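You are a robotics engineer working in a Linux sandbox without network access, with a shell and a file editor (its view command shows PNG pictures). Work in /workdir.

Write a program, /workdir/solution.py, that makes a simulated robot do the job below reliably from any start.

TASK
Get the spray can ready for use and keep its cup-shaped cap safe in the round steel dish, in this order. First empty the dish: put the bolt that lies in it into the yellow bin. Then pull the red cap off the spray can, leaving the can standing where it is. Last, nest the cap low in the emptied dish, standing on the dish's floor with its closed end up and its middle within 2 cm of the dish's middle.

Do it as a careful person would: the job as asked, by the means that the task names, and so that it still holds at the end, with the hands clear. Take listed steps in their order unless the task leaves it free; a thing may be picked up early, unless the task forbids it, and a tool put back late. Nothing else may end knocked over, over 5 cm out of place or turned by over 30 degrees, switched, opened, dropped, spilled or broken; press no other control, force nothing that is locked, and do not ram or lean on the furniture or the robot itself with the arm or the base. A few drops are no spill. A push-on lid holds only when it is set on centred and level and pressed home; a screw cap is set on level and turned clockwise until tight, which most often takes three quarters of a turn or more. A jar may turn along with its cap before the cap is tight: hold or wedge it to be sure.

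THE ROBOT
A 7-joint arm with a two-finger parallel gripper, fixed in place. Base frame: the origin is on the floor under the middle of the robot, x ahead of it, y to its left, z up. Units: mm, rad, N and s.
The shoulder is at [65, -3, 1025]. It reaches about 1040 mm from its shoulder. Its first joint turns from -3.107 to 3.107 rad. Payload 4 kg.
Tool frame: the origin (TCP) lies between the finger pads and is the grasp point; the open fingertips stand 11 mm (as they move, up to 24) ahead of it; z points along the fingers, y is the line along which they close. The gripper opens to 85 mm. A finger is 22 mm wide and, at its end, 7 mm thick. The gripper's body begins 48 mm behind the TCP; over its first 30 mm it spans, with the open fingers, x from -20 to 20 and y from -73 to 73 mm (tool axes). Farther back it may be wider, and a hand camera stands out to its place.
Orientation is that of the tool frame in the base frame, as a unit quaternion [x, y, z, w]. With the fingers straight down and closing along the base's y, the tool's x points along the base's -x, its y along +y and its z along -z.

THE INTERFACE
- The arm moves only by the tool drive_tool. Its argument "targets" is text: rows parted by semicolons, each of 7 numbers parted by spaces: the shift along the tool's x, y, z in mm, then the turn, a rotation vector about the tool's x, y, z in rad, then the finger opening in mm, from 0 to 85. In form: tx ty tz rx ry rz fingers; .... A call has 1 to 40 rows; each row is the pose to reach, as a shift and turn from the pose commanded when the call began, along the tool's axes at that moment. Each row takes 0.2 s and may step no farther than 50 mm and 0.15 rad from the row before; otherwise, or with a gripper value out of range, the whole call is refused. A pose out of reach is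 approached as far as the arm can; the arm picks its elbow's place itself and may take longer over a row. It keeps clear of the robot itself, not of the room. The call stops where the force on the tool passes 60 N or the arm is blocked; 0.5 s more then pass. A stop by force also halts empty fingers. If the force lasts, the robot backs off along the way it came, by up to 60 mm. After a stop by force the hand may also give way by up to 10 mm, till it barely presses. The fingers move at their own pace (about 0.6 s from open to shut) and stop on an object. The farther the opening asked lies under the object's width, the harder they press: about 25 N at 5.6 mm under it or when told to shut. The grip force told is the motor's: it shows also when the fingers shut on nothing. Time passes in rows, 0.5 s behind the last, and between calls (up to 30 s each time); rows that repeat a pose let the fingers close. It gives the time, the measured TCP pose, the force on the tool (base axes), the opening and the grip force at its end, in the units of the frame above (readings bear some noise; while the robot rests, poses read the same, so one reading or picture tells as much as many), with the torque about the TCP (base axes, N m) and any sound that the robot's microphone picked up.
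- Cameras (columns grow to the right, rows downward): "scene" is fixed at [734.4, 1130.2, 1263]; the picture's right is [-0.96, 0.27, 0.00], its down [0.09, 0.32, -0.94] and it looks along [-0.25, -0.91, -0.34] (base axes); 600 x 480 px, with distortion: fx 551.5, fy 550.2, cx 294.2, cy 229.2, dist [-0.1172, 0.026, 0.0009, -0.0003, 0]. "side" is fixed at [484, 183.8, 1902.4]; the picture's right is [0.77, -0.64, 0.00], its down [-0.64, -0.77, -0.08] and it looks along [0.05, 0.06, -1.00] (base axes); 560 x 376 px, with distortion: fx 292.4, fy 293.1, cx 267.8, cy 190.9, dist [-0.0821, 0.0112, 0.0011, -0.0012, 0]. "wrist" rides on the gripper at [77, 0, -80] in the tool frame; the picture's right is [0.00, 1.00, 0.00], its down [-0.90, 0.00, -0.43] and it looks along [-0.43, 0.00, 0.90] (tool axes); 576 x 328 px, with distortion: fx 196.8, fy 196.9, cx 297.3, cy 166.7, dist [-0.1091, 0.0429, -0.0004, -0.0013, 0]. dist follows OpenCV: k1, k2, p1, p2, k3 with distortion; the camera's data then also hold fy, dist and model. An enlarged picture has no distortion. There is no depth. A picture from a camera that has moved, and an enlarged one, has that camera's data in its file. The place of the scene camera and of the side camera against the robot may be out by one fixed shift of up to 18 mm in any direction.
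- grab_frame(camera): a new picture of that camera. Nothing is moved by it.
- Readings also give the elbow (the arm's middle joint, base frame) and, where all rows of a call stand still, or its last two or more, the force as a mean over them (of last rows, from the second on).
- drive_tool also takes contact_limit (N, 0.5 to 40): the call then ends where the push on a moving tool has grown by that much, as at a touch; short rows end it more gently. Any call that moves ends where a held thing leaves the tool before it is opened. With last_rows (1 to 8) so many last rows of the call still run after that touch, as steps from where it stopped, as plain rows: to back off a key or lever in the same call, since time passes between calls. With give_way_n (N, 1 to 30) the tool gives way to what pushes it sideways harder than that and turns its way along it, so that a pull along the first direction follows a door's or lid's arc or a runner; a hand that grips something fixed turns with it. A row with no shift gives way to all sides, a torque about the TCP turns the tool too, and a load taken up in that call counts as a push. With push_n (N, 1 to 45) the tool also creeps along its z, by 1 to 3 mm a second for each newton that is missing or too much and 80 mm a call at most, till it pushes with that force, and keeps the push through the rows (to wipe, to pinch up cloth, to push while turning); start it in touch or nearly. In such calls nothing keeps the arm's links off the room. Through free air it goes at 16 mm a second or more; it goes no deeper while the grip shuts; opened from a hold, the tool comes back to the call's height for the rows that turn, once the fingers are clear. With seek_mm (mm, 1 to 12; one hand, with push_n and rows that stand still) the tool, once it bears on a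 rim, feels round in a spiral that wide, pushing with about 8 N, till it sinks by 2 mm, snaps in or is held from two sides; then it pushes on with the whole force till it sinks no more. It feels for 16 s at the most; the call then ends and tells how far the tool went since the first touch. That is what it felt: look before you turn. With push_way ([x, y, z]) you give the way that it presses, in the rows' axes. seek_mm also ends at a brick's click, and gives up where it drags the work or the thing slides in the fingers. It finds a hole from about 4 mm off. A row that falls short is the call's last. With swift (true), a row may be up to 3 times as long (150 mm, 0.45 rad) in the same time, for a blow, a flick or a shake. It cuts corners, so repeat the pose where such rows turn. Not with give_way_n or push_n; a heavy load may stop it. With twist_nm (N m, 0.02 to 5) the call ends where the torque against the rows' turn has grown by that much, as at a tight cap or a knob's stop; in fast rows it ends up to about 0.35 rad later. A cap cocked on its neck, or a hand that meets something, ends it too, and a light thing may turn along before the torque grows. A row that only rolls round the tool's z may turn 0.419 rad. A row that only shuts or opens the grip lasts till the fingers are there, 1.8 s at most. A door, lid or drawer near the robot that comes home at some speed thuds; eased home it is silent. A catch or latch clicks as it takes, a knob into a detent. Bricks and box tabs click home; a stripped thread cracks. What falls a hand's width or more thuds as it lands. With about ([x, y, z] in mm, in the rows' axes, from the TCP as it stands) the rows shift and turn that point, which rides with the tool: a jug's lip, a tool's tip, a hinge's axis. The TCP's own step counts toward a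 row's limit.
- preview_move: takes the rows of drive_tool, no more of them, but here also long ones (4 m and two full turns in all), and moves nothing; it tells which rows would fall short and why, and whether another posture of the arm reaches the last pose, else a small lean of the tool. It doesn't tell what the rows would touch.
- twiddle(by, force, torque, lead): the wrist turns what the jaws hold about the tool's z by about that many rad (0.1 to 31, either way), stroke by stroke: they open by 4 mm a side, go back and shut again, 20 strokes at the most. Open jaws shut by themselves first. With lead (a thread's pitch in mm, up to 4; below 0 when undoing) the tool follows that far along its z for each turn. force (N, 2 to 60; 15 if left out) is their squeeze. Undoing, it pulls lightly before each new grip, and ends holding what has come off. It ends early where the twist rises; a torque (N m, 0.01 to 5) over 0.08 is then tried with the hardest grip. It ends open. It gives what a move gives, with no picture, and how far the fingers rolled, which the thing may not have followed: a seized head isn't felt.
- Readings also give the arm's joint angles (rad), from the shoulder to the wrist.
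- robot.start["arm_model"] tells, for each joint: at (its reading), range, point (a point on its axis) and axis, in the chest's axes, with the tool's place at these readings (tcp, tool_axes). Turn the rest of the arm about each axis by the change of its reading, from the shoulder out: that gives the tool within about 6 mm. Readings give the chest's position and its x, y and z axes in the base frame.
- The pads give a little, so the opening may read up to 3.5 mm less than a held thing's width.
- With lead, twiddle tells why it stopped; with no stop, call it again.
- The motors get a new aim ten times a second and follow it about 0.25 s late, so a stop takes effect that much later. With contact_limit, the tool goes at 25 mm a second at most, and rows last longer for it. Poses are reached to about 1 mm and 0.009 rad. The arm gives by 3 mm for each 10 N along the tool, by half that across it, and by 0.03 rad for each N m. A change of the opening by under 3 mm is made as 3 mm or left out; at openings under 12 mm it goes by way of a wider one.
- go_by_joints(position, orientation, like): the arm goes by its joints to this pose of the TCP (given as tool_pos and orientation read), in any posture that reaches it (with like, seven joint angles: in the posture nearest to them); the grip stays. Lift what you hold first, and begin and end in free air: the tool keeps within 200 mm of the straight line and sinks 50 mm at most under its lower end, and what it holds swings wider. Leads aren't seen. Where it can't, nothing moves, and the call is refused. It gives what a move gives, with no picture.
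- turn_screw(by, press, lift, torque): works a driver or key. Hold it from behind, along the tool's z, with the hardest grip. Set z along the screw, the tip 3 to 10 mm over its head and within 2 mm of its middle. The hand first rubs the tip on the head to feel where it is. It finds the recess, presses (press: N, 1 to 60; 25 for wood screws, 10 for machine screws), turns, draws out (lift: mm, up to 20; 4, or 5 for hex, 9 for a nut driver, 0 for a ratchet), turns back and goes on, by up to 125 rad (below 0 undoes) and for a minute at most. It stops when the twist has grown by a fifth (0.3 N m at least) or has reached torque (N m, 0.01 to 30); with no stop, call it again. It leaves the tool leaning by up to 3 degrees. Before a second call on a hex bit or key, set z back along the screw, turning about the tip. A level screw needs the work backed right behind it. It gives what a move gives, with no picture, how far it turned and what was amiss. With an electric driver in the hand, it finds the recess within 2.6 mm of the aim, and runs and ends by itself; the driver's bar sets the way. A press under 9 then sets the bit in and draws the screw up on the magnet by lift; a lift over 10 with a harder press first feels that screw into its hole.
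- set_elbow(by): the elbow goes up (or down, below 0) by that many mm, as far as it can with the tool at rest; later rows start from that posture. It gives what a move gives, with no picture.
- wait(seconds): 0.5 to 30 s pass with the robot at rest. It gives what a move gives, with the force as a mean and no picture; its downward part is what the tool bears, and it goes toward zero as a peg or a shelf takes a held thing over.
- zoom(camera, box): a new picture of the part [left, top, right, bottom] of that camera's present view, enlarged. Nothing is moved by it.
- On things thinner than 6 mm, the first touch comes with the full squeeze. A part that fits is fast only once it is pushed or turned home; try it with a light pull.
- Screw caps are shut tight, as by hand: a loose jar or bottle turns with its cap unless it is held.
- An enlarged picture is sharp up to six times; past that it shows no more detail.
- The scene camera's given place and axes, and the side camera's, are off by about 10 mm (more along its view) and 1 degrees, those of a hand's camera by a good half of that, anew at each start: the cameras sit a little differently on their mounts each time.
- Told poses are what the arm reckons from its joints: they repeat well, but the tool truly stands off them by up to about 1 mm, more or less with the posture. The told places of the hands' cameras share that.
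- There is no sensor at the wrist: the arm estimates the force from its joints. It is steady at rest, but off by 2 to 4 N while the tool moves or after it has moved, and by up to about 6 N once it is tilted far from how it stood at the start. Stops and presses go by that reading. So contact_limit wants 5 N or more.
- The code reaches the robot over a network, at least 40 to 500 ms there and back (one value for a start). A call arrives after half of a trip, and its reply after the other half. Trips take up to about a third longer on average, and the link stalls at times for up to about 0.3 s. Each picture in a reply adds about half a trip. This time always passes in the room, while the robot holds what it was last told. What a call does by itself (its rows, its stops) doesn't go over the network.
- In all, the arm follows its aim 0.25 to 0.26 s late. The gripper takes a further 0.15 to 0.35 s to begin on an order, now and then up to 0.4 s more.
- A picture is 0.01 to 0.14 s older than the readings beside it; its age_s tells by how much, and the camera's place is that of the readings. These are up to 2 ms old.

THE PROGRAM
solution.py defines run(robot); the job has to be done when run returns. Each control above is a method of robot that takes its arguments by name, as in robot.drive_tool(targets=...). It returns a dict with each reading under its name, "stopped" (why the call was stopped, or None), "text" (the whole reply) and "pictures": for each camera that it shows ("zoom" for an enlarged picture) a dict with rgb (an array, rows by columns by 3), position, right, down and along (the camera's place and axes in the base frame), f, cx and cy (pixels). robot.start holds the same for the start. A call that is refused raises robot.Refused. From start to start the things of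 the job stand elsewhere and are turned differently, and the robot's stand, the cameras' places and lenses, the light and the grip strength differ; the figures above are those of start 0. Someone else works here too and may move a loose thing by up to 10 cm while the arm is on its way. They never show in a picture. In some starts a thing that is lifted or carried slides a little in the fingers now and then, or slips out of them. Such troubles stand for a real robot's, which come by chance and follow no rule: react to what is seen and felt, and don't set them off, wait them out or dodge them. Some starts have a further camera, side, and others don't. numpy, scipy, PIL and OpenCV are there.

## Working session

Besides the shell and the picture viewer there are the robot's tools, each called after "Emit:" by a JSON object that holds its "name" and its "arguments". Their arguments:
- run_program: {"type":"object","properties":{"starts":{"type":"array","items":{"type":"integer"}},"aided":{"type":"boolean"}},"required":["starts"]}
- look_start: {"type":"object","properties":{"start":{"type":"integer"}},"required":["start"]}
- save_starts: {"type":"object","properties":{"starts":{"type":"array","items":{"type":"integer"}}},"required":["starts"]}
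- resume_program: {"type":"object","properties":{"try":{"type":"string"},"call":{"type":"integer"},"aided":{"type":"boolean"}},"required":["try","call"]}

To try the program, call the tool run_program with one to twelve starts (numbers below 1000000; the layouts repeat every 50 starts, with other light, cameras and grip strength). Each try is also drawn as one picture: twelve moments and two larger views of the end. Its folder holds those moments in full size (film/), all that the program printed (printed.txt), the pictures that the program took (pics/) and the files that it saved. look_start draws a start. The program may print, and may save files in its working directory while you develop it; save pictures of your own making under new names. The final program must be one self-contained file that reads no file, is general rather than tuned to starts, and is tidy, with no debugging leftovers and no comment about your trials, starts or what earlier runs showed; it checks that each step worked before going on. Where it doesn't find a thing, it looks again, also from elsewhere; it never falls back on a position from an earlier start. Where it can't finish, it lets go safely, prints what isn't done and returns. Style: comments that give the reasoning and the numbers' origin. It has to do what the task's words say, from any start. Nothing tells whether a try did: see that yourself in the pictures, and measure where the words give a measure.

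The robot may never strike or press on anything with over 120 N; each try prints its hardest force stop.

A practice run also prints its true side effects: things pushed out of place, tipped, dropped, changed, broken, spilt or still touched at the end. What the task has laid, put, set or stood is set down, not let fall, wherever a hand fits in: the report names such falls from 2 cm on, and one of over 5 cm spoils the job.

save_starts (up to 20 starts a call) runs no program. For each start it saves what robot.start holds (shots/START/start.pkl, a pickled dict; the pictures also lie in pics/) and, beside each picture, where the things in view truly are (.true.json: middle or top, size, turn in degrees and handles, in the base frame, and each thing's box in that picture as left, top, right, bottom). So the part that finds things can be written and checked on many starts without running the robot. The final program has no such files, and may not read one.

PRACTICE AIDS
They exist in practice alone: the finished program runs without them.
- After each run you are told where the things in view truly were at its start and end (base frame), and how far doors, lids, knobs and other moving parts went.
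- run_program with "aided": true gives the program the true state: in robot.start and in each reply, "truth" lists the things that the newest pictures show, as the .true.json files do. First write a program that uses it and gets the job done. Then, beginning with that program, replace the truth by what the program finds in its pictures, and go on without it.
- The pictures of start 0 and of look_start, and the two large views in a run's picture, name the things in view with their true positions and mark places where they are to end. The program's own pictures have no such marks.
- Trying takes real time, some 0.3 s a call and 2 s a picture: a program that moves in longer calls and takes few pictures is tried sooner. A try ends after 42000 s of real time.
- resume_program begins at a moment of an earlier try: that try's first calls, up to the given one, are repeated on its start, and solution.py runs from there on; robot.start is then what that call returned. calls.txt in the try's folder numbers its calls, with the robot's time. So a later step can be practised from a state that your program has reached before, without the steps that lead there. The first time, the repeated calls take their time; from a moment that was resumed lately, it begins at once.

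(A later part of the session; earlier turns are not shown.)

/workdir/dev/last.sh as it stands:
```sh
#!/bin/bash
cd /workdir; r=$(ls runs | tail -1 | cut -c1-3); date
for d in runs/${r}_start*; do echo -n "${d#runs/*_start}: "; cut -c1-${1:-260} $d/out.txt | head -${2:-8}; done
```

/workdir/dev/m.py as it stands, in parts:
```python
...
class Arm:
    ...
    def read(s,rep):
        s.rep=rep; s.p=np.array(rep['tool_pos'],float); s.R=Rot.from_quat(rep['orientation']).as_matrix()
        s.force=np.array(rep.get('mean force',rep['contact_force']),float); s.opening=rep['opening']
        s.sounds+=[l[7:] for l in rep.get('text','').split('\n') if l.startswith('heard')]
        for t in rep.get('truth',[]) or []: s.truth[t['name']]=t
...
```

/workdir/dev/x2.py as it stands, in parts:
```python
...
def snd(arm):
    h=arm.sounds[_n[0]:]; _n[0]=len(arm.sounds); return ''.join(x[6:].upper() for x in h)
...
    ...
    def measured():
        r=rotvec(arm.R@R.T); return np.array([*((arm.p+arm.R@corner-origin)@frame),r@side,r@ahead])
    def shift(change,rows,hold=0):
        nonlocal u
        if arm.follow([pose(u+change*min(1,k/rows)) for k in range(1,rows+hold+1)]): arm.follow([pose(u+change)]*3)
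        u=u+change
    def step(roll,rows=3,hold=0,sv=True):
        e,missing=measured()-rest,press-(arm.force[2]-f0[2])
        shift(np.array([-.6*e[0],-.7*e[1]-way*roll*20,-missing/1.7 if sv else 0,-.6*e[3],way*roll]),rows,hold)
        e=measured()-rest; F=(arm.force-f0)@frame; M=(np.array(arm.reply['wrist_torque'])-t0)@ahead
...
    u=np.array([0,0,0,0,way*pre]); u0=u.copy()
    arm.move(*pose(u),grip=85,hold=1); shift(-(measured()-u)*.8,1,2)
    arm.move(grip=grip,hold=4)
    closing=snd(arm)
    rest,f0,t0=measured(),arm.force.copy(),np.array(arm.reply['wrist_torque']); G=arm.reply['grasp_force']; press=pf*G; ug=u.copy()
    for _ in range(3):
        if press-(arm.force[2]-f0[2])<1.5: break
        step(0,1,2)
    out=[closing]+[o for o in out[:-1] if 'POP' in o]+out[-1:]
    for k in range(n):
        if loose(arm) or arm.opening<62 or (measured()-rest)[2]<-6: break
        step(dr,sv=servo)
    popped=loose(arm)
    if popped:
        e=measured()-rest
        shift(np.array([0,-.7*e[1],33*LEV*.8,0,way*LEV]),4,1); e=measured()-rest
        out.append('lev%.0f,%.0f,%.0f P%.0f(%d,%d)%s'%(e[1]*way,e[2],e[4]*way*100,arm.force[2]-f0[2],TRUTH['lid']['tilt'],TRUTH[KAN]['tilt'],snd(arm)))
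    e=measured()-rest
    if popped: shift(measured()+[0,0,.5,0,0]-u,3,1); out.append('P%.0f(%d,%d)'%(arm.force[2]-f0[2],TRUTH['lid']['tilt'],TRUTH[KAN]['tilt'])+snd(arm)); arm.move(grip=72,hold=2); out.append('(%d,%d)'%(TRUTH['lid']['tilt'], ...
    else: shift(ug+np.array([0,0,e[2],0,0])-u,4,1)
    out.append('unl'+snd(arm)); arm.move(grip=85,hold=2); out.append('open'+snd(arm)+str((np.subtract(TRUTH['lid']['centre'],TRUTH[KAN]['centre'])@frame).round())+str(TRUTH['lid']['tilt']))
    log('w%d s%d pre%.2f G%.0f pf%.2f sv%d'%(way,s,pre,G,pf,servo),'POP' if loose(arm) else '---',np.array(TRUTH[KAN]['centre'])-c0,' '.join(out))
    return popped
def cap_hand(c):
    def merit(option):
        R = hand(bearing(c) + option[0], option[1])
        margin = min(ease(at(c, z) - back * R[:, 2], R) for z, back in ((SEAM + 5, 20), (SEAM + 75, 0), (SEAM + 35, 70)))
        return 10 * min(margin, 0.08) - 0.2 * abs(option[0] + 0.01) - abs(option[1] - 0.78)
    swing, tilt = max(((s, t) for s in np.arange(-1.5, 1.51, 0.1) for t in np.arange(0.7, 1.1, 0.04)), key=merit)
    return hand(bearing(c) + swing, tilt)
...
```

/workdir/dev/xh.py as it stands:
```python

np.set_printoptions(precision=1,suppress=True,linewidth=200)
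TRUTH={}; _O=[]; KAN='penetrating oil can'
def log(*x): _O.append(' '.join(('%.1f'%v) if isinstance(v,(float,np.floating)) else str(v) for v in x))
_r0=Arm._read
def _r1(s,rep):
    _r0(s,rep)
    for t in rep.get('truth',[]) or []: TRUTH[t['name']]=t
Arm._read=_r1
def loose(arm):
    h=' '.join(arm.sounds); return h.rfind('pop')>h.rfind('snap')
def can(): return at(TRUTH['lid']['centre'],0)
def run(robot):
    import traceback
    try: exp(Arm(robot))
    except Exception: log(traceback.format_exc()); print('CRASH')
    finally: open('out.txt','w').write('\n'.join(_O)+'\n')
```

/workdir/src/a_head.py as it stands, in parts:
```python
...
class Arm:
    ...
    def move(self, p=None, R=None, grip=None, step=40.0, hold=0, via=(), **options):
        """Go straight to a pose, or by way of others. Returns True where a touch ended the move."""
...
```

```bash
cd /workdir && python - <<'E'
s=open('dev/x2.py').read()
a=s.index("    arm.move(grip=grip,hold=4)"); b=s.index("def cap_hand")
s=s[:a]+'''    arm.move(grip=grip,hold=4)
    if arm.reply['grasp_force']<18: arm.move(grip=grip-4,hold=3)
    out=[snd(arm)]; ug=u.copy()
    rest,f0,t0=measured(),arm.force.copy(),np.array(arm.reply['wrist_torque']); G=arm.reply['grasp_force']; press=pf*G
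    T=lambda:'(%d,%d)'%(TRUTH['lid']['tilt'],TRUTH[KAN]['tilt'])+snd(arm)
    for _ in range(3):
        if press-(arm.force[2]-f0[2])<1.5: break
        step(0,1,2)
    out=out[:1]+out[-1:]
    for k,roll in enumerate(ROLLS):
        e,missing=measured()-rest,press-(arm.force[2]-f0[2])
        shift(np.array([-.6*e[0],-.7*e[1]-way*(2 if k==0 else 0),-missing/1.7+15*roll,-.6*e[3],way*roll]),int(roll/.02),0)
        e=measured()-rest; out.append('%.0f,%.0f,%.0f P%.0f'%(e[1]*way,e[2],e[4]*way*100,arm.force[2]-f0[2])+T())
        if loose(arm) and (k or e[4]*way>1) or arm.opening<60 or e[2]<-6: break
        if loose(arm) and SINGLE: break
    popped=loose(arm); e=measured()-rest
    shift(ug+np.array([0,0,max(e[2],0)+5 if popped else e[2],0,0])-u,4,1); out.append('up o%.0f F%.0f'%(arm.opening,arm.force[2]-f0[2])+T()+'%d,%d'%(TRUTH['lid']['centre'][2]-933,TRUTH[KAN]['centre'][2]-861))
    arm.move(grip=74,hold=2); out.append(T())
    arm.move(grip=85,hold=2); out.append(T()+str((np.subtract(TRUTH['lid']['centre'],TRUTH[KAN]['centre'])@frame).round()))
    log('w%d s%d G%.0f'%(way,s,G),'POP' if loose(arm) else '---',np.array(TRUTH[KAN]['centre'])[:2]-c0[:2],' '.join(out))
    return popped
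'''+s[b:]
open('dev/x2.py','w').write(s)
E
./xp dev/x2.py "ROLLS=(.121,.061);SINGLE=1;BELOW=3;TRIALS=[(1,8,.08,61,.42),(-1,8,.08,57,.45),(1,6,.1,55,.45)]"
```

```text
(no output)
```

Emit:
{"name": "run_program", "arguments": {"starts": [22,26,29,23,2,3,76,0], "aided": true}}

```text
start 22: the program ran to its end; ended at 36 s after 13 calls; force stops 0; side effects: none; picture: runs/051_start22/film.png
truly, at the start (base frame, mm): bolt middle [585.0, 250.0, 803.0], turned -90.0 degrees; parts bin middle [551.0, -226.0, 842.0], turned 62.0 degrees; penetrating oil can middle [610.0, 418.0, 861.0], turned -14.0 degrees; lid middle [610.0, 418.0, 933.0], turned -14.0 degrees; parts dish top [585.0, 250.0, 794.0], turned -90.0 degrees
truly, at the end (base frame, mm): bolt middle [585.0, 250.0, 803.0], turned -90.0 degrees; parts bin middle [551.0, -226.0, 842.0], turned 62.0 degrees; penetrating oil can middle [610.0, 423.0, 861.0], turned -15.0 degrees; lid middle [630.0, 420.0, 932.0], turned 3.0 degrees; parts dish top [585.0, 250.0, 794.0], turned -90.0 degrees; steel parts dish middle [585.0, 250.0, 801.0], turned -90.0 degrees

start 26: the program ran to its end; ended at 26 s after 13 calls; force stops 0; side effects: none; picture: runs/051_start26/film.png
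truly, at the start (base frame, mm): bolt middle [585.0, 250.0, 803.0], turned -90.0 degrees; parts bin middle [609.0, -110.0, 842.0], turned 165.0 degrees; penetrating oil can middle [579.0, 586.0, 861.0], turned -57.0 degrees; lid middle [579.0, 586.0, 933.0], turned -57.0 degrees; parts dish top [585.0, 250.0, 794.0], turned -90.0 degrees
truly, at the end (base frame, mm): bolt middle [585.0, 250.0, 803.0], turned -90.0 degrees; parts bin middle [609.0, -110.0, 842.0], turned 165.0 degrees; penetrating oil can middle [578.0, 589.0, 861.0], turned -56.0 degrees; lid middle [578.0, 589.0, 934.0], turned -62.0 degrees; parts dish top [585.0, 250.0, 794.0], turned -90.0 degrees; steel parts dish middle [585.0, 250.0, 801.0], turned -90.0 degrees; nipple tray middle [605.0, 970.0, 788.0], turned -90.0 degrees

start 29: the program ran to its end; ended at 29 s after 14 calls; force stops 0; side effects: none; picture: runs/051_start29/film.png
truly, at the start (base frame, mm): bolt middle [535.0, 200.0, 803.0], turned -90.0 degrees; parts bin middle [506.0, -230.0, 842.0], turned -139.0 degrees; penetrating oil can middle [636.0, 519.0, 861.0], turned -83.0 degrees; lid middle [636.0, 519.0, 933.0], turned -83.0 degrees; parts dish top [535.0, 200.0, 794.0], turned -90.0 degrees; steel parts dish middle [535.0, 200.0, 801.0], turned -90.0 degrees
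truly, at the end (base frame, mm): bolt middle [535.0, 200.0, 803.0], turned -90.0 degrees; parts bin middle [506.0, -230.0, 842.0], turned -139.0 degrees; penetrating oil can middle [641.0, 515.0, 861.0], turned -86.0 degrees; lid middle [641.0, 515.0, 934.0], turned -91.0 degrees; parts dish top [535.0, 200.0, 794.0], turned -90.0 degrees; steel parts dish middle [535.0, 200.0, 801.0], turned -90.0 degrees; large brown leaf middle [1021.0, 522.0, 782.0], turned -90.0 degrees; nipple tray middle [555.0, 920.0, 788.0], turned -90.0 degrees; printed hang tag middle [987.0, 716.0, 780.0], turned -90.0 degrees

start 23: the program ran to its end; ended at 32 s after 12 calls; force stops 0; side effects: none; picture: runs/051_start23/film.png
truly, at the start (base frame, mm): bolt middle [485.0, 250.0, 803.0], turned -90.0 degrees; parts bin middle [480.0, -113.0, 842.0], turned -158.0 degrees; penetrating oil can middle [414.0, 502.0, 861.0], turned -77.0 degrees; lid middle [414.0, 502.0, 933.0], turned -77.0 degrees; parts dish top [485.0, 250.0, 794.0], turned -90.0 degrees; steel parts dish middle [485.0, 250.0, 801.0], turned -90.0 degrees
truly, at the end (base frame, mm): bolt middle [485.0, 250.0, 803.0], turned -90.0 degrees; parts bin middle [480.0, -113.0, 842.0], turned -158.0 degrees; penetrating oil can middle [417.0, 499.0, 861.0], turned -78.0 degrees; lid middle [417.0, 498.0, 934.0], turned -79.0 degrees; parts dish top [485.0, 250.0, 794.0], turned -90.0 degrees; steel parts dish middle [485.0, 250.0, 801.0], turned -90.0 degrees

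start 2: the program ran to its end; ended at 25 s after 14 calls; force stops 0; side effects: none; picture: runs/051_start2/film.png
truly, at the start (base frame, mm): bolt middle [585.0, 200.0, 803.0], turned -90.0 degrees; parts bin middle [621.0, -24.0, 842.0], turned -179.0 degrees; penetrating oil can middle [604.0, 631.0, 861.0], turned -163.0 degrees; lid middle [604.0, 631.0, 933.0], turned -163.0 degrees; parts dish top [585.0, 200.0, 794.0], turned -90.0 degrees
truly, at the end (base frame, mm): bolt middle [585.0, 200.0, 803.0], turned -90.0 degrees; parts bin middle [621.0, -24.0, 842.0], turned -179.0 degrees; penetrating oil can middle [609.0, 630.0, 861.0], turned -166.0 degrees; lid middle [602.0, 627.0, 934.0], turned -154.0 degrees; parts dish top [585.0, 200.0, 794.0], turned -90.0 degrees; nipple tray middle [605.0, 920.0, 788.0], turned -90.0 degrees; steel parts dish middle [585.0, 200.0, 801.0], turned -90.0 degrees

start 3: the program ran to its end; ended at 30 s after 12 calls; force stops 0; side effects: none; picture: runs/051_start3/film.png
truly, at the start (base frame, mm): bolt middle [535.0, 150.0, 803.0], turned -90.0 degrees; parts bin middle [500.0, -91.0, 842.0], turned 98.0 degrees; penetrating oil can middle [511.0, 511.0, 861.0], turned 131.0 degrees; lid middle [511.0, 511.0, 933.0], turned 131.0 degrees; parts dish top [535.0, 150.0, 794.0], turned -90.0 degrees; steel parts dish middle [535.0, 150.0, 801.0], turned -90.0 degrees
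truly, at the end (base frame, mm): bolt middle [535.0, 150.0, 803.0], turned -90.0 degrees; parts bin middle [500.0, -91.0, 842.0], turned 98.0 degrees; penetrating oil can middle [511.0, 516.0, 861.0], turned 126.0 degrees; lid middle [527.0, 531.0, 933.0], turned 153.0 degrees; parts dish top [535.0, 150.0, 794.0], turned -90.0 degrees; steel parts dish middle [535.0, 150.0, 801.0], turned -90.0 degrees; nipple tray middle [555.0, 870.0, 788.0], turned -90.0 degrees

start 76: the program ran to its end; ended at 26 s after 13 calls; force stops 0; side effects: none; picture: runs/051_start76/film.png
truly, at the start (base frame, mm): bolt middle [585.0, 250.0, 803.0], turned -90.0 degrees; parts bin middle [609.0, -110.0, 842.0], turned 165.0 degrees; penetrating oil can middle [579.0, 586.0, 861.0], turned -57.0 degrees; lid middle [579.0, 586.0, 933.0], turned -57.0 degrees; parts dish top [585.0, 250.0, 794.0], turned -90.0 degrees
truly, at the end (base frame, mm): bolt middle [585.0, 250.0, 803.0], turned -90.0 degrees; parts bin middle [609.0, -110.0, 842.0], turned 165.0 degrees; penetrating oil can middle [585.0, 582.0, 861.0], turned -59.0 degrees; lid middle [585.0, 582.0, 934.0], turned -67.0 degrees; parts dish top [585.0, 250.0, 794.0], turned -90.0 degrees; steel parts dish middle [585.0, 250.0, 801.0], turned -90.0 degrees; nipple tray middle [605.0, 970.0, 788.0], turned -90.0 degrees

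start 0: the program ran to its end; ended at 34 s after 14 calls; force stops 0; side effects: none; picture: runs/051_start0/film.png
truly, at the start (base frame, mm): bolt middle [585.0, 250.0, 803.0], turned -90.0 degrees; parts bin middle [567.0, 26.0, 842.0], turned 123.0 degrees; penetrating oil can middle [620.0, 684.0, 861.0], turned -120.0 degrees; lid middle [620.0, 684.0, 933.0], turned -120.0 degrees; parts dish top [585.0, 250.0, 794.0], turned -90.0 degrees
truly, at the end (base frame, mm): bolt middle [585.0, 250.0, 803.0], turned -90.0 degrees; parts bin middle [567.0, 26.0, 842.0], turned 123.0 degrees; penetrating oil can middle [621.0, 683.0, 861.0], turned -123.0 degrees; lid middle [621.0, 683.0, 934.0], turned -119.0 degrees; parts dish top [585.0, 250.0, 794.0], turned -90.0 degrees; nipple tray middle [605.0, 970.0, 788.0], turned -90.0 degrees; steel parts dish middle [585.0, 250.0, 801.0], turned -90.0 degrees
```

```bash
cd /workdir && dev/last.sh 290
```

```text
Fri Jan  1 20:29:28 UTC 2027
0: w1 s8 G24 POP [ 1. -1.]  0,-0,-1|P9 L0 M0.5(0,0) -1,3,12 P9(8,0) POP up o66 F-3(1,1)8,5 (0,0) (0,0)[ 0. -0. 73.]
2: w1 s8 G38 POP [ 5. -1.]  1,-0,-1|P13 L1 M0.2(0,0) 1,2,9 P13(6,0) POP up o66 F-5(0,2)6,3 (6,0) (6,0)[-7. -3. 73.]
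22: w1 s8 G28 POP [0. 5.]  0,0,-0|P11 L0 M0.2(0,0) -1,-1,12 P9(10,0) POP up o65 F-0(4,0)10,0 (29,0) (29,0)[18. 10. 71.]
23: w1 s8 G21 POP [ 3. -3.]  0,-0,-0|P8 L1 M0.1(0,0) -1,2,10 P8(6,0) POP up o67 F-3(1,2)7,5 (2,0) (0,0)[-1.  1. 73.]
26: w1 s8 G24 POP [-1.  3.]  POP -0,-0,-1|P9 L1 M0.2(0,0) 0,3,11 P10(6,0) up o67 F-1(0,0)8,0 (0,0) (0,0)[ 0.  0. 73.]
29: w1 s8 G30 POP [ 5. -4.]  0,-0,-1|P11 L1 M0.2(0,0) -1,1,10 P12(6,0) POP up o67 F-3(0,2)6,3 (2,0) (0,0)[ 0.  0. 73.]
3: w1 s8 G21 POP [0. 5.]  0,-0,-0|P8 L0 M0.2(0,0) -1,2,12 P10(8,0) POP up o66 F-1(1,0)9,0 (33,0) (33,0)[21. -4. 72.]
76: w1 s8 G26 POP [ 6. -4.]  0,0,-0|P9 L0 M0.1(1,1) 0,2,11 P9(5,0) POP up o67 F-4(1,2)7,5 (0,0) (0,0)[ 0.  0. 73.]
```

```bash
cd /workdir; ls; cat mk xp; wc -l src/*.py dev/x2.py dev/xh.py; cat src/a_head.py
```

```text
dev
e1.py
e2.py
e3.py
e4.py
e5.py
e6.py
e6h.py
e7.py
e7h.py
lib0.py
mk
mont.py
pics
runs
shots
sol_043.py
solution.py
src
src_v1
start0
summ.py
v
xp
#!/bin/bash
# mk see [final | "extra code"]
cd /workdir
if [ "$2" = final ]; then cat src/a_head.py src/b_view.py src/c_$1.py src/d_job.py | grep -vE '^ *note\(' > solution.py
else (cat src/a_head.py src/b_view.py src/c_$1.py src/d_job.py src/z_debug.py; echo -e "$2") > solution.py; fi
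python -c "import ast;ast.parse(open('solution.py').read())"
#!/bin/bash
cd /workdir; (cat src/a_head.py dev/xh.py "$1"; echo -e "$2") > solution.py; python -c "import solution"
  254 src/a_head.py
   88 src/b_view.py
  246 src/c_see.py
   13 src/c_truth.py
  564 src/d_job.py
   46 src/z_debug.py
   55 dev/x2.py
   17 dev/xh.py
 1283 total
"""Empty the steel dish into the yellow bin, uncap the spray can, nest the cap in the dish.

Lengths are in mm, angles in rad, forces in N; places are in the base frame.
"""
import itertools
from collections import namedtuple

import cv2
import numpy as np
from scipy import ndimage, optimize
from scipy.spatial.transform import Rotation

# The workplace and its things, as measured on them.
LEDGE = 780.0                           # top of the ledge on which everything stands
LEDGE_HALF_WIDTH = 140.0                # the dish stands midway on it
DISH_RADIUS, DISH_RIM = 74.0, LEDGE + 42
DISH_FLOOR_RADIUS, DISH_FLOOR = 63.0, LEDGE + 14
BIN_HALF_LENGTH, BIN_HALF_WIDTH = 117.5, 75.0
BIN_RIM, BIN_FLOOR = LEDGE + 125, LEDGE + 3
BOLT_LENGTH, BOLT_SHANK = 58.0, 10.0
CAP_RADIUS, CAP_HEIGHT = 33.0, 46.0     # the cap is flush with the can
SEAM = LEDGE + 130                      # where the seated cap meets the can
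CAN_TOP, NOZZLE_TOP = SEAM + CAP_HEIGHT, LEDGE + 161

# The arm, from its model: shoulder, upper arm, forearm, and wrist to TCP.
SHOULDER = np.array([60.0, 0.0, 1025.0])
UPPER_ARM, FOREARM, HAND_LENGTH = 420.8, 314.4, 310.0
TIP = 24.0                              # how far the nearly shut fingertips stand ahead of the TCP
HIGH = CAN_TOP + 85                     # a swing by the joints may sink 50 mm and still clears the can

CAP_HOLD = 28.0                         # height of the TCP over the carried cap's edge

UP = np.array([0.0, 0.0, 1.0])


class Failed(Exception):
    """The job cannot be carried on."""


class Dropped(Exception):
    """The held thing has slipped out of the fingers."""


# ---------------------------------------------------------------- geometry

def turn(vector):
    return Rotation.from_rotvec(vector).as_matrix()


def rotvec(matrix):
    return Rotation.from_matrix(matrix).as_rotvec()


def heading(azimuth):
    return np.array([np.cos(azimuth), np.sin(azimuth), 0.0])


def at(place, z):
    return np.array([place[0], place[1], z], float)


def apart(a, b):
    """Horizontal distance between two places."""
    return float(np.hypot(a[0] - b[0], a[1] - b[1]))


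def wrap(angle):
    return (angle + np.pi) % (2 * np.pi) - np.pi


def bearing(place):
    """Azimuth of a place as seen from the shoulder."""
    return float(np.arctan2(place[1] - SHOULDER[1], place[0] - SHOULDER[0]))


def hand(azimuth, tilt=0.0):
    """Tool axes with the fingers down, tilted toward the azimuth; the camera is on that side."""
    z = heading(azimuth) * np.sin(tilt) - UP * np.cos(tilt)
    x = heading(azimuth) * np.cos(tilt) + UP * np.sin(tilt)
    return np.column_stack([x, np.cross(z, x), z])


def leant(p, R, angle):
    """The tool axes R with the fingers tipped away from the shoulder, which eases the wrist."""
    return turn(heading(bearing(p) - np.pi / 2) * angle) @ R


def between(a, b, share):
    """The pose that lies a share of the way from pose a to pose b."""
    return a[0] + (b[0] - a[0]) * share, a[1] @ turn(rotvec(a[1].T @ b[1]) * share)


def posture(p, R):
    """Joint angles for a tool pose with the elbow straight up."""
    wrist = p - HAND_LENGTH * R[:, 2] - SHOULDER
    a, b, d = UPPER_ARM, FOREARM, np.linalg.norm(wrist)
    swivel = np.arctan2(wrist[1], wrist[0])
    lean = np.arccos(wrist[2] / d) - np.arccos(np.clip((a * a + d * d - b * b) / (2 * a * d), -1, 1))
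    elbow = np.arccos(np.clip((d * d - a * a - b * b) / (2 * a * b), -1, 1))
    M = (turn(UP * swivel) @ turn([0, lean + elbow, 0])).T @ R @ turn(UP * np.pi)
    roll, bend, spin = np.arctan2(-M[1, 2], M[0, 2]), np.arccos(np.clip(M[2, 2], -1, 1)), np.arctan2(-M[2, 1], -M[2, 0])
    if abs(roll) > 2.2:                 # the same pose with the wrist bent the other way
        roll, bend, spin = wrap(roll + np.pi), -bend, wrap(spin + np.pi)
    return [float(v) for v in (swivel, lean, 0.0, elbow, roll, bend, spin)]


def ease(p, R):
    """Margin (rad) of a pose from the joints' limits and from a straight elbow or wrist."""
    _, _, _, elbow, _, bend, spin = posture(p, R)
    return min(elbow - 0.45, 2.40 - elbow, abs(bend) - 0.2, 1.98 - abs(bend), 2.85 - abs(spin))


def in_reach(p, R):
    """The place p, drawn toward the shoulder as far as the arm's length asks."""
    wrist = p - HAND_LENGTH * R[:, 2] - SHOULDER
    out = np.hypot(wrist[0], wrist[1])
    excess = out - np.sqrt(max((UPPER_ARM + FOREARM - 30) ** 2 - wrist[2] ** 2, 0.0))
    return p - at(wrist, 0) / out * max(excess, 0.0)


def fingertip(opening):
    """How far the fingertips stand ahead of the TCP: they swing on an arc, from 24 shut to 11 open."""
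    return TIP - 13 * (opening / 85) ** 2.8


def finger_depth(R, opening):
    """How far the lowest corner of the fingers lies under the TCP."""
    return np.abs(R[2]) @ [8, opening / 2 + 7, fingertip(opening)]


def hand_balls(p, R, opening):
    """Centres and radii of balls that cover fingers, knuckles, camera and wrist."""
    pad, tip = opening / 2, fingertip(opening)
    finger = [(x, pad + y, tip - back, r) for x in (-7, 7) for y, back, r in ((3.5, 4, 4), (4, 13, 5), (6.5, 25, 7), (8, 38, 9))]
    finger += [(0, pad + 15, -40, 18), (0, 50, -75, 22), (60, 30, -157, 25)]
    body = [(85, 0, -105, 20), (-43, 0, -108, 20), (0, 0, -110, 40), (0, 0, -160, 45), (0, 0, -230, 45), (0, 0, -310, 55)]
    balls = np.vstack([finger, np.multiply(finger, [1, -1, 1, 1]), body])
    return p + balls[:, :3] @ R.T, balls[:, 3]


# ---------------------------------------------------------------- the arm

class Arm:
    """Moves in the base frame; keeps the last readings and the commanded pose."""

    def __init__(self, robot):
        self.robot = robot
        self.sounds = []
        self.grip = 85.0
        self.holding = False
        self._read(robot.start)
        self.aim = self.p, self.R

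    def _read(self, reply):
        self.reply = reply
        self.p = np.array(reply["tool_pos"], float)
        self.R = Rotation.from_quat(reply["orientation"]).as_matrix()
        self.force = np.array(reply.get("mean force", reply["contact_force"]), float)
        self.opening = reply["opening"]
        self.listen(reply)

    def listen(self, reply):
        self.sounds += [line for line in reply["text"].splitlines() if line.startswith("heard")]

    def follow(self, poses, grip=None, **options):
        """Drive through the poses, one row each. Returns why the call stopped, or None."""
        if grip is not None:
            self.grip = float(np.clip(grip, 0, 85))
        p0, R0 = self.aim
        rows = [" ".join("%.4f" % v for v in (*(R0.T @ (p - p0)), *rotvec(R0.T @ R), self.grip))
                for p, R in poses]
        self._read(self.robot.drive_tool(targets=";".join(rows), **options))
        stopped = self.reply["stopped"]
        self.aim = (self.p, self.R) if stopped else poses[-1]
        return stopped

    def move(self, p=None, R=None, grip=None, step=40.0, hold=0, via=(), **options):
        """Go straight to a pose, or by way of others. Returns True where a touch ended the move."""
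        way = [*via, (self.aim[0] if p is None else np.array(p, float), self.aim[1] if R is None else R)]
        for _ in range(8):
            poses = []
            for start, goal in zip([self.aim] + way, way):
                rows = max(1, int(np.ceil(max(np.linalg.norm(goal[0] - start[0]) / step,
                                              np.linalg.norm(rotvec(start[1].T @ goal[1])) / 0.12))))
                poses += [between(start, goal, k / rows) for k in range(1, rows + 1)]
            poses += way[-1:] * hold
            stopped = self.follow(poses[:40], grip, **options)
            slid = bool(stopped) and "left the tool" in stopped
            if self.holding and (slid or not self.gripping()):
                self.follow([self.aim] * 3)
                if not self.gripping():
                    self.holding = False
                    raise Dropped
            if stopped and not slid:
                return True
            if not slid and len(poses) <= 40:
                break
            way = way[np.argmin([np.linalg.norm(q - self.p) + 100 * np.linalg.norm(Q - self.R) for q, Q in way]):]
        return False

    def go(self, p=None, R=None, **options):
        """A move through free air, which has to arrive."""
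        if self.move(p, R, **options):
            raise Failed("the hand met something on its way")
        if not self.arrived():
            raise Failed("the arm does not reach the place")

    def arrived(self):
        return (np.linalg.norm(self.p - self.aim[0]) < 5
                and np.linalg.norm(rotvec(self.R.T @ self.aim[1])) < 0.04)

    def swing(self, p, R, halvings=3):
        """Go by the joints into the elbow-up posture; straight moves let the elbow wander off."""
        try:
            self._read(self.robot.go_by_joints(
                position=[float(v) for v in p], like=posture(p, R),
                orientation=[float(v) for v in Rotation.from_matrix(R).as_quat()]))
            self.aim = self.p, self.R
        except self.robot.Refused:
            if halvings:                # the hand would stray too far in one sweep
                q, Q = between(self.aim, (p, R), 0.5)
                self.swing(in_reach(q, Q), Q, halvings - 1)
                self.swing(p, R, halvings - 1)
        if self.move(p, R):
            raise Failed("the hand met something on its way")

    def fingers(self, opening):
        """Set the fingers and give them time to get there."""
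        self.holding = False
        self.follow([self.aim] * 4, opening)

    def gripping(self):
        """Whether a thing stops the fingers. Their motor shows a force also when they shut on nothing."""
        return self.opening > 5 and (self.reply["grasp_force"] > 2 or self.opening > self.grip + 3)

    def take(self, width):
        """Grip a thing of about that width. Asking for 10 mm less presses fully, and should
        the thing slip, the fingers have little way left in which to fling it."""
        self.fingers(max(width - 10, 0))
        self.holding = self.gripping() and self.opening < width + 12
        return self.holding

    def touch_down(self, expected):
        """Sink toward a place till something is felt, and return how far over it that was.

        The force reads up to 4 N off in motion, so a touch well above the place is tried twice.
        """
        for _ in range(2):
            if self.aim[0][2] < expected[2] + 35 or not self.move(expected + 30 * UP, contact_limit=10):
                self.move(expected - 16 * UP, step=5, contact_limit=6)
            if self.p[2] < expected[2] + 6:
                break
        return self.p[2] - expected[2]
```

```bash
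cd /workdir; cat dev/x2.py; cat dev/xh.py; cat dev/last.sh
```

```text
_n=[0]
def snd(arm):
    h=arm.sounds[_n[0]:]; _n[0]=len(arm.sounds); return ''.join(x[6:].upper() for x in h)
def pry(arm,R,way,s,pre,grip,pf,servo=True,n=4,dr=.025):
    side=R[:,1]; ahead=np.cross(UP,side); frame=np.column_stack([ahead,side,UP]); corner=np.array([11,0,fingertip(66)])
    origin=at(can(),SEAM-BELOW+s*R[2,0]/-R[2,2]+33*pre)+s*ahead; out=[]; c0=np.array(TRUTH[KAN]['centre'])
    def pose(u):
        Q=turn(side*u[3]+ahead*u[4])@R; return origin+frame@u[:3]-Q@corner,Q
    def measured():
        r=rotvec(arm.R@R.T); return np.array([*((arm.p+arm.R@corner-origin)@frame),r@side,r@ahead])
    def shift(change,rows,hold=0):
        nonlocal u
        if arm.follow([pose(u+change*min(1,k/rows)) for k in range(1,rows+hold+1)]): arm.follow([pose(u+change)]*3)
        u=u+change
    def step(roll,rows=3,hold=0,sv=True):
        e,missing=measured()-rest,press-(arm.force[2]-f0[2])
        shift(np.array([-.6*e[0],-.7*e[1]-way*roll*20,-missing/1.7 if sv else 0,-.6*e[3],way*roll]),rows,hold)
        e=measured()-rest; F=(arm.force-f0)@frame; M=(np.array(arm.reply['wrist_torque'])-t0)@ahead
        out.append('%.0f,%.0f,%.0f|P%.0f L%.0f M%.1f(%d,%d)%s'%(e[1]*way,e[2],e[4]*way*100,F[2],F[1]*way,-M*way,TRUTH['lid']['tilt'],TRUTH[KAN]['tilt'],snd(arm)))
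    u=np.array([0,0,0,0,way*pre]); u0=u.copy()
    arm.move(*pose(u),grip=85,hold=1); shift(-(measured()-u)*.8,1,2)
    arm.move(grip=grip,hold=4)
    if arm.reply['grasp_force']<18: arm.move(grip=grip-4,hold=3)
    out=[snd(arm)]; ug=u.copy()
    rest,f0,t0=measured(),arm.force.copy(),np.array(arm.reply['wrist_torque']); G=arm.reply['grasp_force']; press=pf*G
    T=lambda:'(%d,%d)'%(TRUTH['lid']['tilt'],TRUTH[KAN]['tilt'])+snd(arm)
    for _ in range(3):
        if press-(arm.force[2]-f0[2])<1.5: break
        step(0,1,2)
    out=out[:1]+out[-1:]
    for k,roll in enumerate(ROLLS):
        e,missing=measured()-rest,press-(arm.force[2]-f0[2])
        shift(np.array([-.6*e[0],-.7*e[1]-way*(2 if k==0 else 0),-missing/1.7+15*roll,-.6*e[3],way*roll]),int(roll/.02),0)
        e=measured()-rest; out.append('%.0f,%.0f,%.0f P%.0f'%(e[1]*way,e[2],e[4]*way*100,arm.force[2]-f0[2])+T())
        if loose(arm) and (k or e[4]*way>1) or arm.opening<60 or e[2]<-6: break
        if loose(arm) and SINGLE: break
    popped=loose(arm); e=measured()-rest
    shift(ug+np.array([0,0,max(e[2],0)+5 if popped else e[2],0,0])-u,4,1); out.append('up o%.0f F%.0f'%(arm.opening,arm.force[2]-f0[2])+T()+'%d,%d'%(TRUTH['lid']['centre'][2]-933,TRUTH[KAN]['centre'][2]-861))
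    arm.move(grip=74,hold=2); out.append(T())
    arm.move(grip=85,hold=2); out.append(T()+str((np.subtract(TRUTH['lid']['centre'],TRUTH[KAN]['centre'])@frame).round()))
    log('w%d s%d G%.0f'%(way,s,G),'POP' if loose(arm) else '---',np.array(TRUTH[KAN]['centre'])[:2]-c0[:2],' '.join(out))
    return popped
def cap_hand(c):
    def merit(option):
        R = hand(bearing(c) + option[0], option[1])
        margin = min(ease(at(c, z) - back * R[:, 2], R) for z, back in ((SEAM + 5, 20), (SEAM + 75, 0), (SEAM + 35, 70)))
        return 10 * min(margin, 0.08) - 0.2 * abs(option[0] + 0.01) - abs(option[1] - 0.78)
    swing, tilt = max(((s, t) for s in np.arange(-1.5, 1.51, 0.1) for t in np.arange(0.7, 1.1, 0.04)), key=merit)
    return hand(bearing(c) + swing, tilt)
def exp(arm):
    for _ in range(3):
        c=can(); R=cap_hand(c); arm.swing(in_reach(at(c,SEAM+45)-115*R[:,2],R),R); arm.move(at(c,SEAM+35)-55*R[:,2],R)
        if apart(c,can())<3: break
    for a in TRIALS:
        if pry(arm,R,*a): break

np.set_printoptions(precision=1,suppress=True,linewidth=200)
TRUTH={}; _O=[]; KAN='penetrating oil can'
def log(*x): _O.append(' '.join(('%.1f'%v) if isinstance(v,(float,np.floating)) else str(v) for v in x))
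_r0=Arm._read
def _r1(s,rep):
    _r0(s,rep)
    for t in rep.get('truth',[]) or []: TRUTH[t['name']]=t
Arm._read=_r1
def loose(arm):
    h=' '.join(arm.sounds); return h.rfind('pop')>h.rfind('snap')
def can(): return at(TRUTH['lid']['centre'],0)
def run(robot):
    import traceback
    try: exp(Arm(robot))
    except Exception: log(traceback.format_exc()); print('CRASH')
    finally: open('out.txt','w').write('\n'.join(_O)+'\n')
#!/bin/bash
cd /workdir; r=$(ls runs | tail -1 | cut -c1-3); date
for d in runs/${r}_start*; do echo -n "${d#runs/*_start}: "; cut -c1-${1:-260} $d/out.txt | head -${2:-8}; done
```

```bash
cd /workdir; sed -n 1,300p src/d_job.py
```

```text
# ---------------------------------------------------------------- the job

class Job:
    """The three steps, and what is known of where the things stand."""

    def __init__(self, robot):
        self.robot, self.arm = robot, Arm(robot)
        self.lens = robot.start["pictures"]["wrist"]
        self.camera = self.arm.R.T @ (np.array(self.lens["position"]) - self.arm.p)
        self.camera_axes = self.arm.R.T @ np.column_stack([self.lens[k] for k in ("right", "down", "along")])
        self.mount, self.cast = np.zeros(6), np.ones(3)
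        self.dish = self.bin = self.can = None      # the can is known by its top, with or without the cap
        self.bolt_in_bin = self.cap_is_off = self.cap_nested = False

    # -- looking

    def look(self, point=None, radius=0.0):
        """A picture of all that the hand camera sees, or of the ball round a point."""
        arm, lens = self.arm, self.lens
        size = np.array(lens["rgb"].shape[1::-1], float)
        middle, half = size / 2, size / 2
        if point is not None:
            d = (arm.R.T @ (point - arm.p) - self.camera - self.mount[:3]) @ self.camera_axes
            u = d[:2] / max(d[2], 30.0)
            u = u * (1 + lens["dist"][0] * min(u @ u, 1.0))
            half = np.full(2, np.clip(lens["f"] * radius / max(d[2], 30.0), 28, size[1] / 2))
            middle = np.clip(lens["f"] * u + [lens["cx"], lens["cy"]], half, size - half)
        reply = self.robot.zoom(camera="wrist", box=[int(v) for v in (*(middle - half), *(middle + half))])
        arm.listen(reply)
        return View(reply["pictures"]["zoom"], arm.p, arm.R, arm.opening, self.mount, self.cast)

    def stand_over(self, place, distance, azimuth=None, slant=0.0):
        """Swing the hand to where it sees that place on the ledge from above, clear of the fingers."""
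        R = hand(bearing(place) if azimuth is None else azimuth, 0.3 + slant)
        sight = np.array([-np.sin(0.2), 0.0, np.cos(0.2)])      # in the picture's upper half
        p = at(place, LEDGE) - R @ (sight * distance + self.camera)
        self.rise()
        self.arm.swing(in_reach(at(p, max(p[2], HIGH)), R), R)

    def places_to_search(self, first, ends, spacing):
        """That place, then places on and behind the ledge between the two ends, nearest first."""
        ys = np.arange(min(ends), max(ends) + spacing, spacing)
        places = [at((self.dish[0] + x, y), LEDGE) for x in (-50, spacing - 50) for y in ys]
        return [at(first, LEDGE)] + sorted(places, key=lambda place: apart(place, first))

    def survey(self):
        """Find dish, bin and can along the ledge, looking from one place after the other."""
        dish = box = can = None
        for y in (250, -50, 500, 100, 350, -200, 650):
            middle = np.array([540.0, y])           # the ledge runs across before the robot
            self.stand_over(middle, 480, 0.0)
            view = self.look()
            if not self.mount.any():
                mount = find_mount(view)
                if mount is None:
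                    continue
                self.mount, self.cast = mount, find_cast(view)
                view = self.look()
            box = box or find_bin(view)
            if dish is None:
                dish = find_dish(view, middle, 300, 0.31)
            if can is None:
                can = self.can if self.cap_is_off else find_capped_can(view, middle, 600)
            if box and dish is not None and can is not None:
                self.dish, self.bin, self.can = dish, box, can
                return
        raise Failed("dish, bin and can were not all found")

    def locate_bin(self):
        """Measure the bin from straight above: a view from aside may cut off a part of it."""
        for distance, azimuth in ((400, None), (480, 0.0)):
            self.stand_over(self.bin.place, distance, azimuth)
            seen = find_bin(self.look())
            if seen:
                self.bin = seen
                return
        raise Failed("the bin was not found again")

    def locate_dish(self):
        """Measure the dish from above, and return the picture."""
        for distance, azimuth in ((370, None), (480, 0.0)):
            self.stand_over(self.dish, distance, azimuth)
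            view = self.look(self.dish, 0.35 * distance)
            seen = find_dish(view, self.dish, 120, 0.31)
            if seen is not None:
                self.dish = seen
                return view
        raise Failed("the dish was not found again")

    def locate_can(self):
        """Look at the can from above. True if it bears its cap, False if it stands bare."""
        for distance, azimuth in ((430, None), (480, 0.0)):
            self.stand_over(self.can, distance, azimuth)
            view = self.look(self.can, 0.3 * distance)
            for find in (find_capped_can, find_bare_can):
                seen = find(view, self.can, 120)
                if seen is not None:
                    self.can = seen
                    return find is find_capped_can
        raise Failed("the can was not found standing")

    # -- planning

    def over_bin(self, points):
        """Horizontal distance of points from the bin's outline, below zero inside it."""
        d = np.asarray(points)[..., :2] - self.bin.place[:2]
        along, across = heading(self.bin.azimuth)[:2], heading(self.bin.azimuth + np.pi / 2)[:2]
        a, b = np.abs(d @ along) - BIN_HALF_LENGTH, np.abs(d @ across) - BIN_HALF_WIDTH
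        return np.hypot(np.maximum(a, 0), np.maximum(b, 0)) + np.minimum(np.maximum(a, b), 0)

    def floor_at(self, place):
        if apart(place, self.dish) < DISH_RADIUS:
            return DISH_FLOOR
        return BIN_FLOOR if self.over_bin(place) < 0 else LEDGE

    def clearance(self, p, R, opening, load=0.0):
        """Room between the hand, with a load of that radius, and the bin and the can."""
        centres, radii = hand_balls(p, R, opening)
        centres, radii = np.vstack([centres, p + 0.2 * load * UP]), np.append(radii, load)
        from_can = np.linalg.norm(centres[:, :2] - self.can[:2], axis=1) - CAP_RADIUS
        return min(np.min(np.hypot(np.maximum(aside, 0), np.maximum(centres[:, 2] - top, 0)) - radii)
                   for aside, top in ((self.over_bin(centres), BIN_RIM), (from_can, self.can[2])))

    def dish_clearance(self, p, R, opening):
        """Room between the hand and the dish's sloping wall."""
        centres, radii = hand_balls(p, R, opening)
        foot, wall = np.array([DISH_FLOOR_RADIUS, DISH_FLOOR]), np.array([10, DISH_RIM - DISH_FLOOR - 1])
        d = np.column_stack([np.linalg.norm(centres[:, :2] - self.dish[:2], axis=1), centres[:, 2]]) - foot
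        return np.min(np.linalg.norm(d - np.clip(d @ wall / (wall @ wall), 0, 1)[:, None] * wall, axis=1) - radii)

    def merit(self, p, R, opening):
        """How well a low pose suits: zero where nothing stands in its way, else below."""
        return (30 * min(ease(p, R) - 0.05, ease(p + 60 * UP, R) - 0.05, 0)
                + min(self.clearance(p, R, opening) - 15, 0) / 8 + min(self.dish_clearance(p, R, opening) - 3, 0) / 8)

    @staticmethod
    def way_merit(start, goal):
        """Likewise for the way between two poses, of which the one with least turning is best."""
        margin = min(ease(*between(start, goal, share)) for share in np.linspace(0.1, 0.9, 9))
        return 10 * min(margin + 0.1, 0) - 0.1 * np.linalg.norm(rotvec(start[1].T @ goal[1]))

    # -- moving

    def rise(self):
        """Straight up from among the things, and on to the height for swings."""
        p, R = self.arm.aim
        if p[2] < HIGH - 1:
            Q = max((leant(p, R, angle) for angle in (0, 0.2, 0.4, 0.6)),
                    key=lambda Q: min(ease(in_reach(at(p, HIGH), Q), Q), 0))
            self.arm.go(in_reach(at(p, HIGH), Q), Q, via=[(in_reach(at(p, BIN_RIM), R), R)] if p[2] < BIN_RIM - 20 else [])

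    def hover(self, p, R):
        """Bring the open hand to a pose above the things."""
        self.rise()
        self.arm.grip = 85.0
        self.arm.swing(in_reach(at(p, HIGH), R), R)
        self.arm.go(p)

    def carry(self, p, R, load):
        """Take the load to a pose, rising as high as bin and can ask and sinking once they are passed."""
        arm = self.arm
        count = int(max(apart(arm.aim[0], p) / 22, np.linalg.norm(rotvec(arm.aim[1].T @ R)) / 0.11, 1)) + 2
        way, z = [], p[2]
        for q, Q in (between(arm.aim, (p, R), share) for share in np.linspace(1, 0, count)):
            while z < HIGH and self.clearance(at(q, z), Q, arm.opening, load) < 10:
                z += 5
            way.insert(0, (at(q, z), Q))
        arm.go(at(arm.aim[0], max(z, arm.aim[0][2])), step=25)
        arm.go(*way[-1], via=way[1:-1])

    def set_in_dish(self, R, height, load):
        """Set the held thing down in the dish's middle, with the TCP that high over its floor."""
        arm = self.arm
        self.carry(at(self.dish, DISH_RIM + 50), R, load)
        over = arm.touch_down(at(self.dish, DISH_FLOOR + height))
        if over > 18:                   # the rim stands 28 over the floor
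            arm.go(at(arm.p, DISH_RIM + 55))
            return False
        arm.move(arm.p + UP)
        arm.fingers(min(arm.opening + 16, 85))
        arm.go(arm.aim[0] + 60 * UP)
        return True

    def let_go(self):
        """Set a held thing down where it is, open the hand and take it up out of the way."""
        arm = self.arm
        try:
            if arm.holding:
                arm.touch_down(at(arm.p, LEDGE + 25))
        except Dropped:
            pass
        arm.fingers(min(arm.opening + 16, 85))
        arm.move(in_reach(at(arm.p, max(arm.p[2], HIGH)), arm.R))
        arm.fingers(85)

    # -- step 1: the bolt

    def empty_dish(self):
        self.locate_bin()
        around = self.dish
        for _ in range(12):
            bolt = self.search_bolt(around)
            if self.over_bin(bolt.place) < 0:
                self.bolt_in_bin = True
                return
            try:
                around = bolt.place
                if self.pick_bolt(bolt):
                    if self.arm.opening < BOLT_LENGTH / 2:
                        self.lay_bolt_in_bin()
                    else:               # held by its ends, the hand is too wide for the bin
                        R = self.dish_hand(self.arm.aim, self.arm.R, TIP)[1]
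                        if not self.set_in_dish(R, finger_depth(R, BOLT_LENGTH), 30):
                            raise Failed("the bolt did not get down into the dish")
                    around = self.arm.p
            except Dropped:
                around = self.arm.p
        raise Failed("the bolt could not be brought into the bin")

    def search_bolt(self, around):
        """Look where the bolt should be, then in dish and bin, round the bin, and all along the ledge."""
        self.rise()
        self.arm.grip = 85.0
        round_bin = [self.bin.place + 170 * heading(self.bin.azimuth + a) for a in np.arange(4) * np.pi / 2]
        round_bin = [place for place in round_bin if place[0] > self.dish[0] - LEDGE_HALF_WIDTH]
        first, *others = self.places_to_search(around, (self.bin.place[1] - 150, self.dish[1] + 150), 170)
        for place in (first, self.dish, self.bin.place, *round_bin, *others):
            if apart(place, self.dish) < 60:
                view, place = self.locate_dish(), self.dish
            else:
                self.stand_over(place, 370)
                view = self.look(at(place, LEDGE), 130)
            bolt = find_bolt(view, place, 130, self.floor_at(place), self.dish, BOLT_LIKELY)
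            if bolt:                    # only a close picture tells it for sure from cracks and reflections
                floor = self.floor_at(bolt.place)
                if floor == LEDGE and apart(bolt.place, place) > 50:
                    self.stand_over(bolt.place, 370)
                bolt = find_bolt(self.look(at(bolt.place, floor), 60), bolt.place, 20, floor, self.dish,
                                 BOLT_LIKELY if floor == BIN_FLOOR else BOLT_SURE)
            if bolt:
                return bolt
        raise Failed("the bolt was not found")

    def bolt_grasp(self, bolt):
        """Tool pose and opening: upright across the shank, unless walls ask for a lean or for its ends."""
        def plan(quarter, opening, tilt, roll):
            R = hand(bolt.azimuth + quarter * np.pi / 2, tilt) @ turn([roll, 0, 0])
            lowest = R @ [-12 * tilt, 0, fingertip(opening) - 5]        # the part of the pads that grips
            p = at(bolt.place - lowest, bolt.place[2] + finger_depth(R, opening))
            cost = ({34: 0, 22: 0.25, 76: 1.2}[opening] + abs(tilt) + 2 * abs(roll)
                    + 0.03 * abs(wrap(bolt.azimuth + quarter * np.pi / 2 - bearing(p))))
            return self.merit(p, R, opening) - cost, p, R, opening

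        return max((plan(*hold, tilt, roll) for hold in ((0, 34), (2, 34), (0, 22), (2, 22), (1, 76), (3, 76))
                    for tilt in (0, 0.15, -0.15, 0.35, -0.35, 0.6, -0.6) for roll in (0, 0.18, -0.18)),
                   key=lambda option: option[0])[1:]

    def pick_bolt(self, bolt):
        """Look once more from close by, feel for the floor and grip. False if it has to be sought anew."""
        arm = self.arm
        p, R, opening = self.bolt_grasp(bolt)
        self.hover(in_reach(at(p, CAN_TOP + 15), R), R)
        seen = find_bolt(self.look(bolt.place, 70), bolt.place, 15, bolt.place[2], self.dish, BOLT_LIKELY)
        if seen is None or abs(np.sin(seen.azimuth - bolt.azimuth)) > 0.3:
            return False
        p, R = p + seen.place - bolt.place, turn(UP * wrap(2 * (seen.azimuth - bolt.azimuth)) / 2) @ R
        arm.go(in_reach(at(p, CAN_TOP), R), R, grip=opening, hold=2)
        width = BOLT_SHANK if opening < BOLT_LENGTH else BOLT_LENGTH
        if arm.touch_down(p) < 6:
            arm.move(arm.p + UP * (1.5 + finger_depth(R, width) - finger_depth(R, opening)))
            if arm.take(width):
                arm.go(arm.aim[0] + 30 * UP, step=15)
                return True
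            arm.fingers(opening)
        self.rise()
        return False

    def bin_pose(self, z):
        """Tool pose in the bin: the fingers close across it, and the camera has its length to itself."""
        def pose(flip, lean):
            azimuth = self.bin.azimuth + flip
            p = at(self.bin.place, z) - 20 * heading(azimuth)
            return p, leant(p, hand(azimuth), lean)

        def merit(option):
            p, R = pose(*option)
            return (10 * min(ease(at(p, BIN_FLOOR + TIP), R), ease(at(p, BIN_RIM + 45), R), 0.05)
                    - 3 * option[1] - 0.1 * np.linalg.norm(rotvec(self.arm.R.T @ R)))

        return pose(*max(((f, a) for f in (0, np.pi) for a in (0, 0.04, 0.08, 0.12)), key=merit))

    def lay_bolt_in_bin(self):
        arm, above = self.arm, BIN_RIM + 45
        for _ in range(4):
            self.carry(*self.bin_pose(above), 30)
            arm.go(*self.bin_pose(above))
            if bin_is_at(self.look(), self.bin):
                arm.go(*self.bin_pose(BIN_RIM + 10))
                if arm.touch_down(at(arm.aim[0], BIN_FLOOR + TIP)) < 25:       # a bolt held aslant touches first
                    arm.move(arm.p + UP)
```

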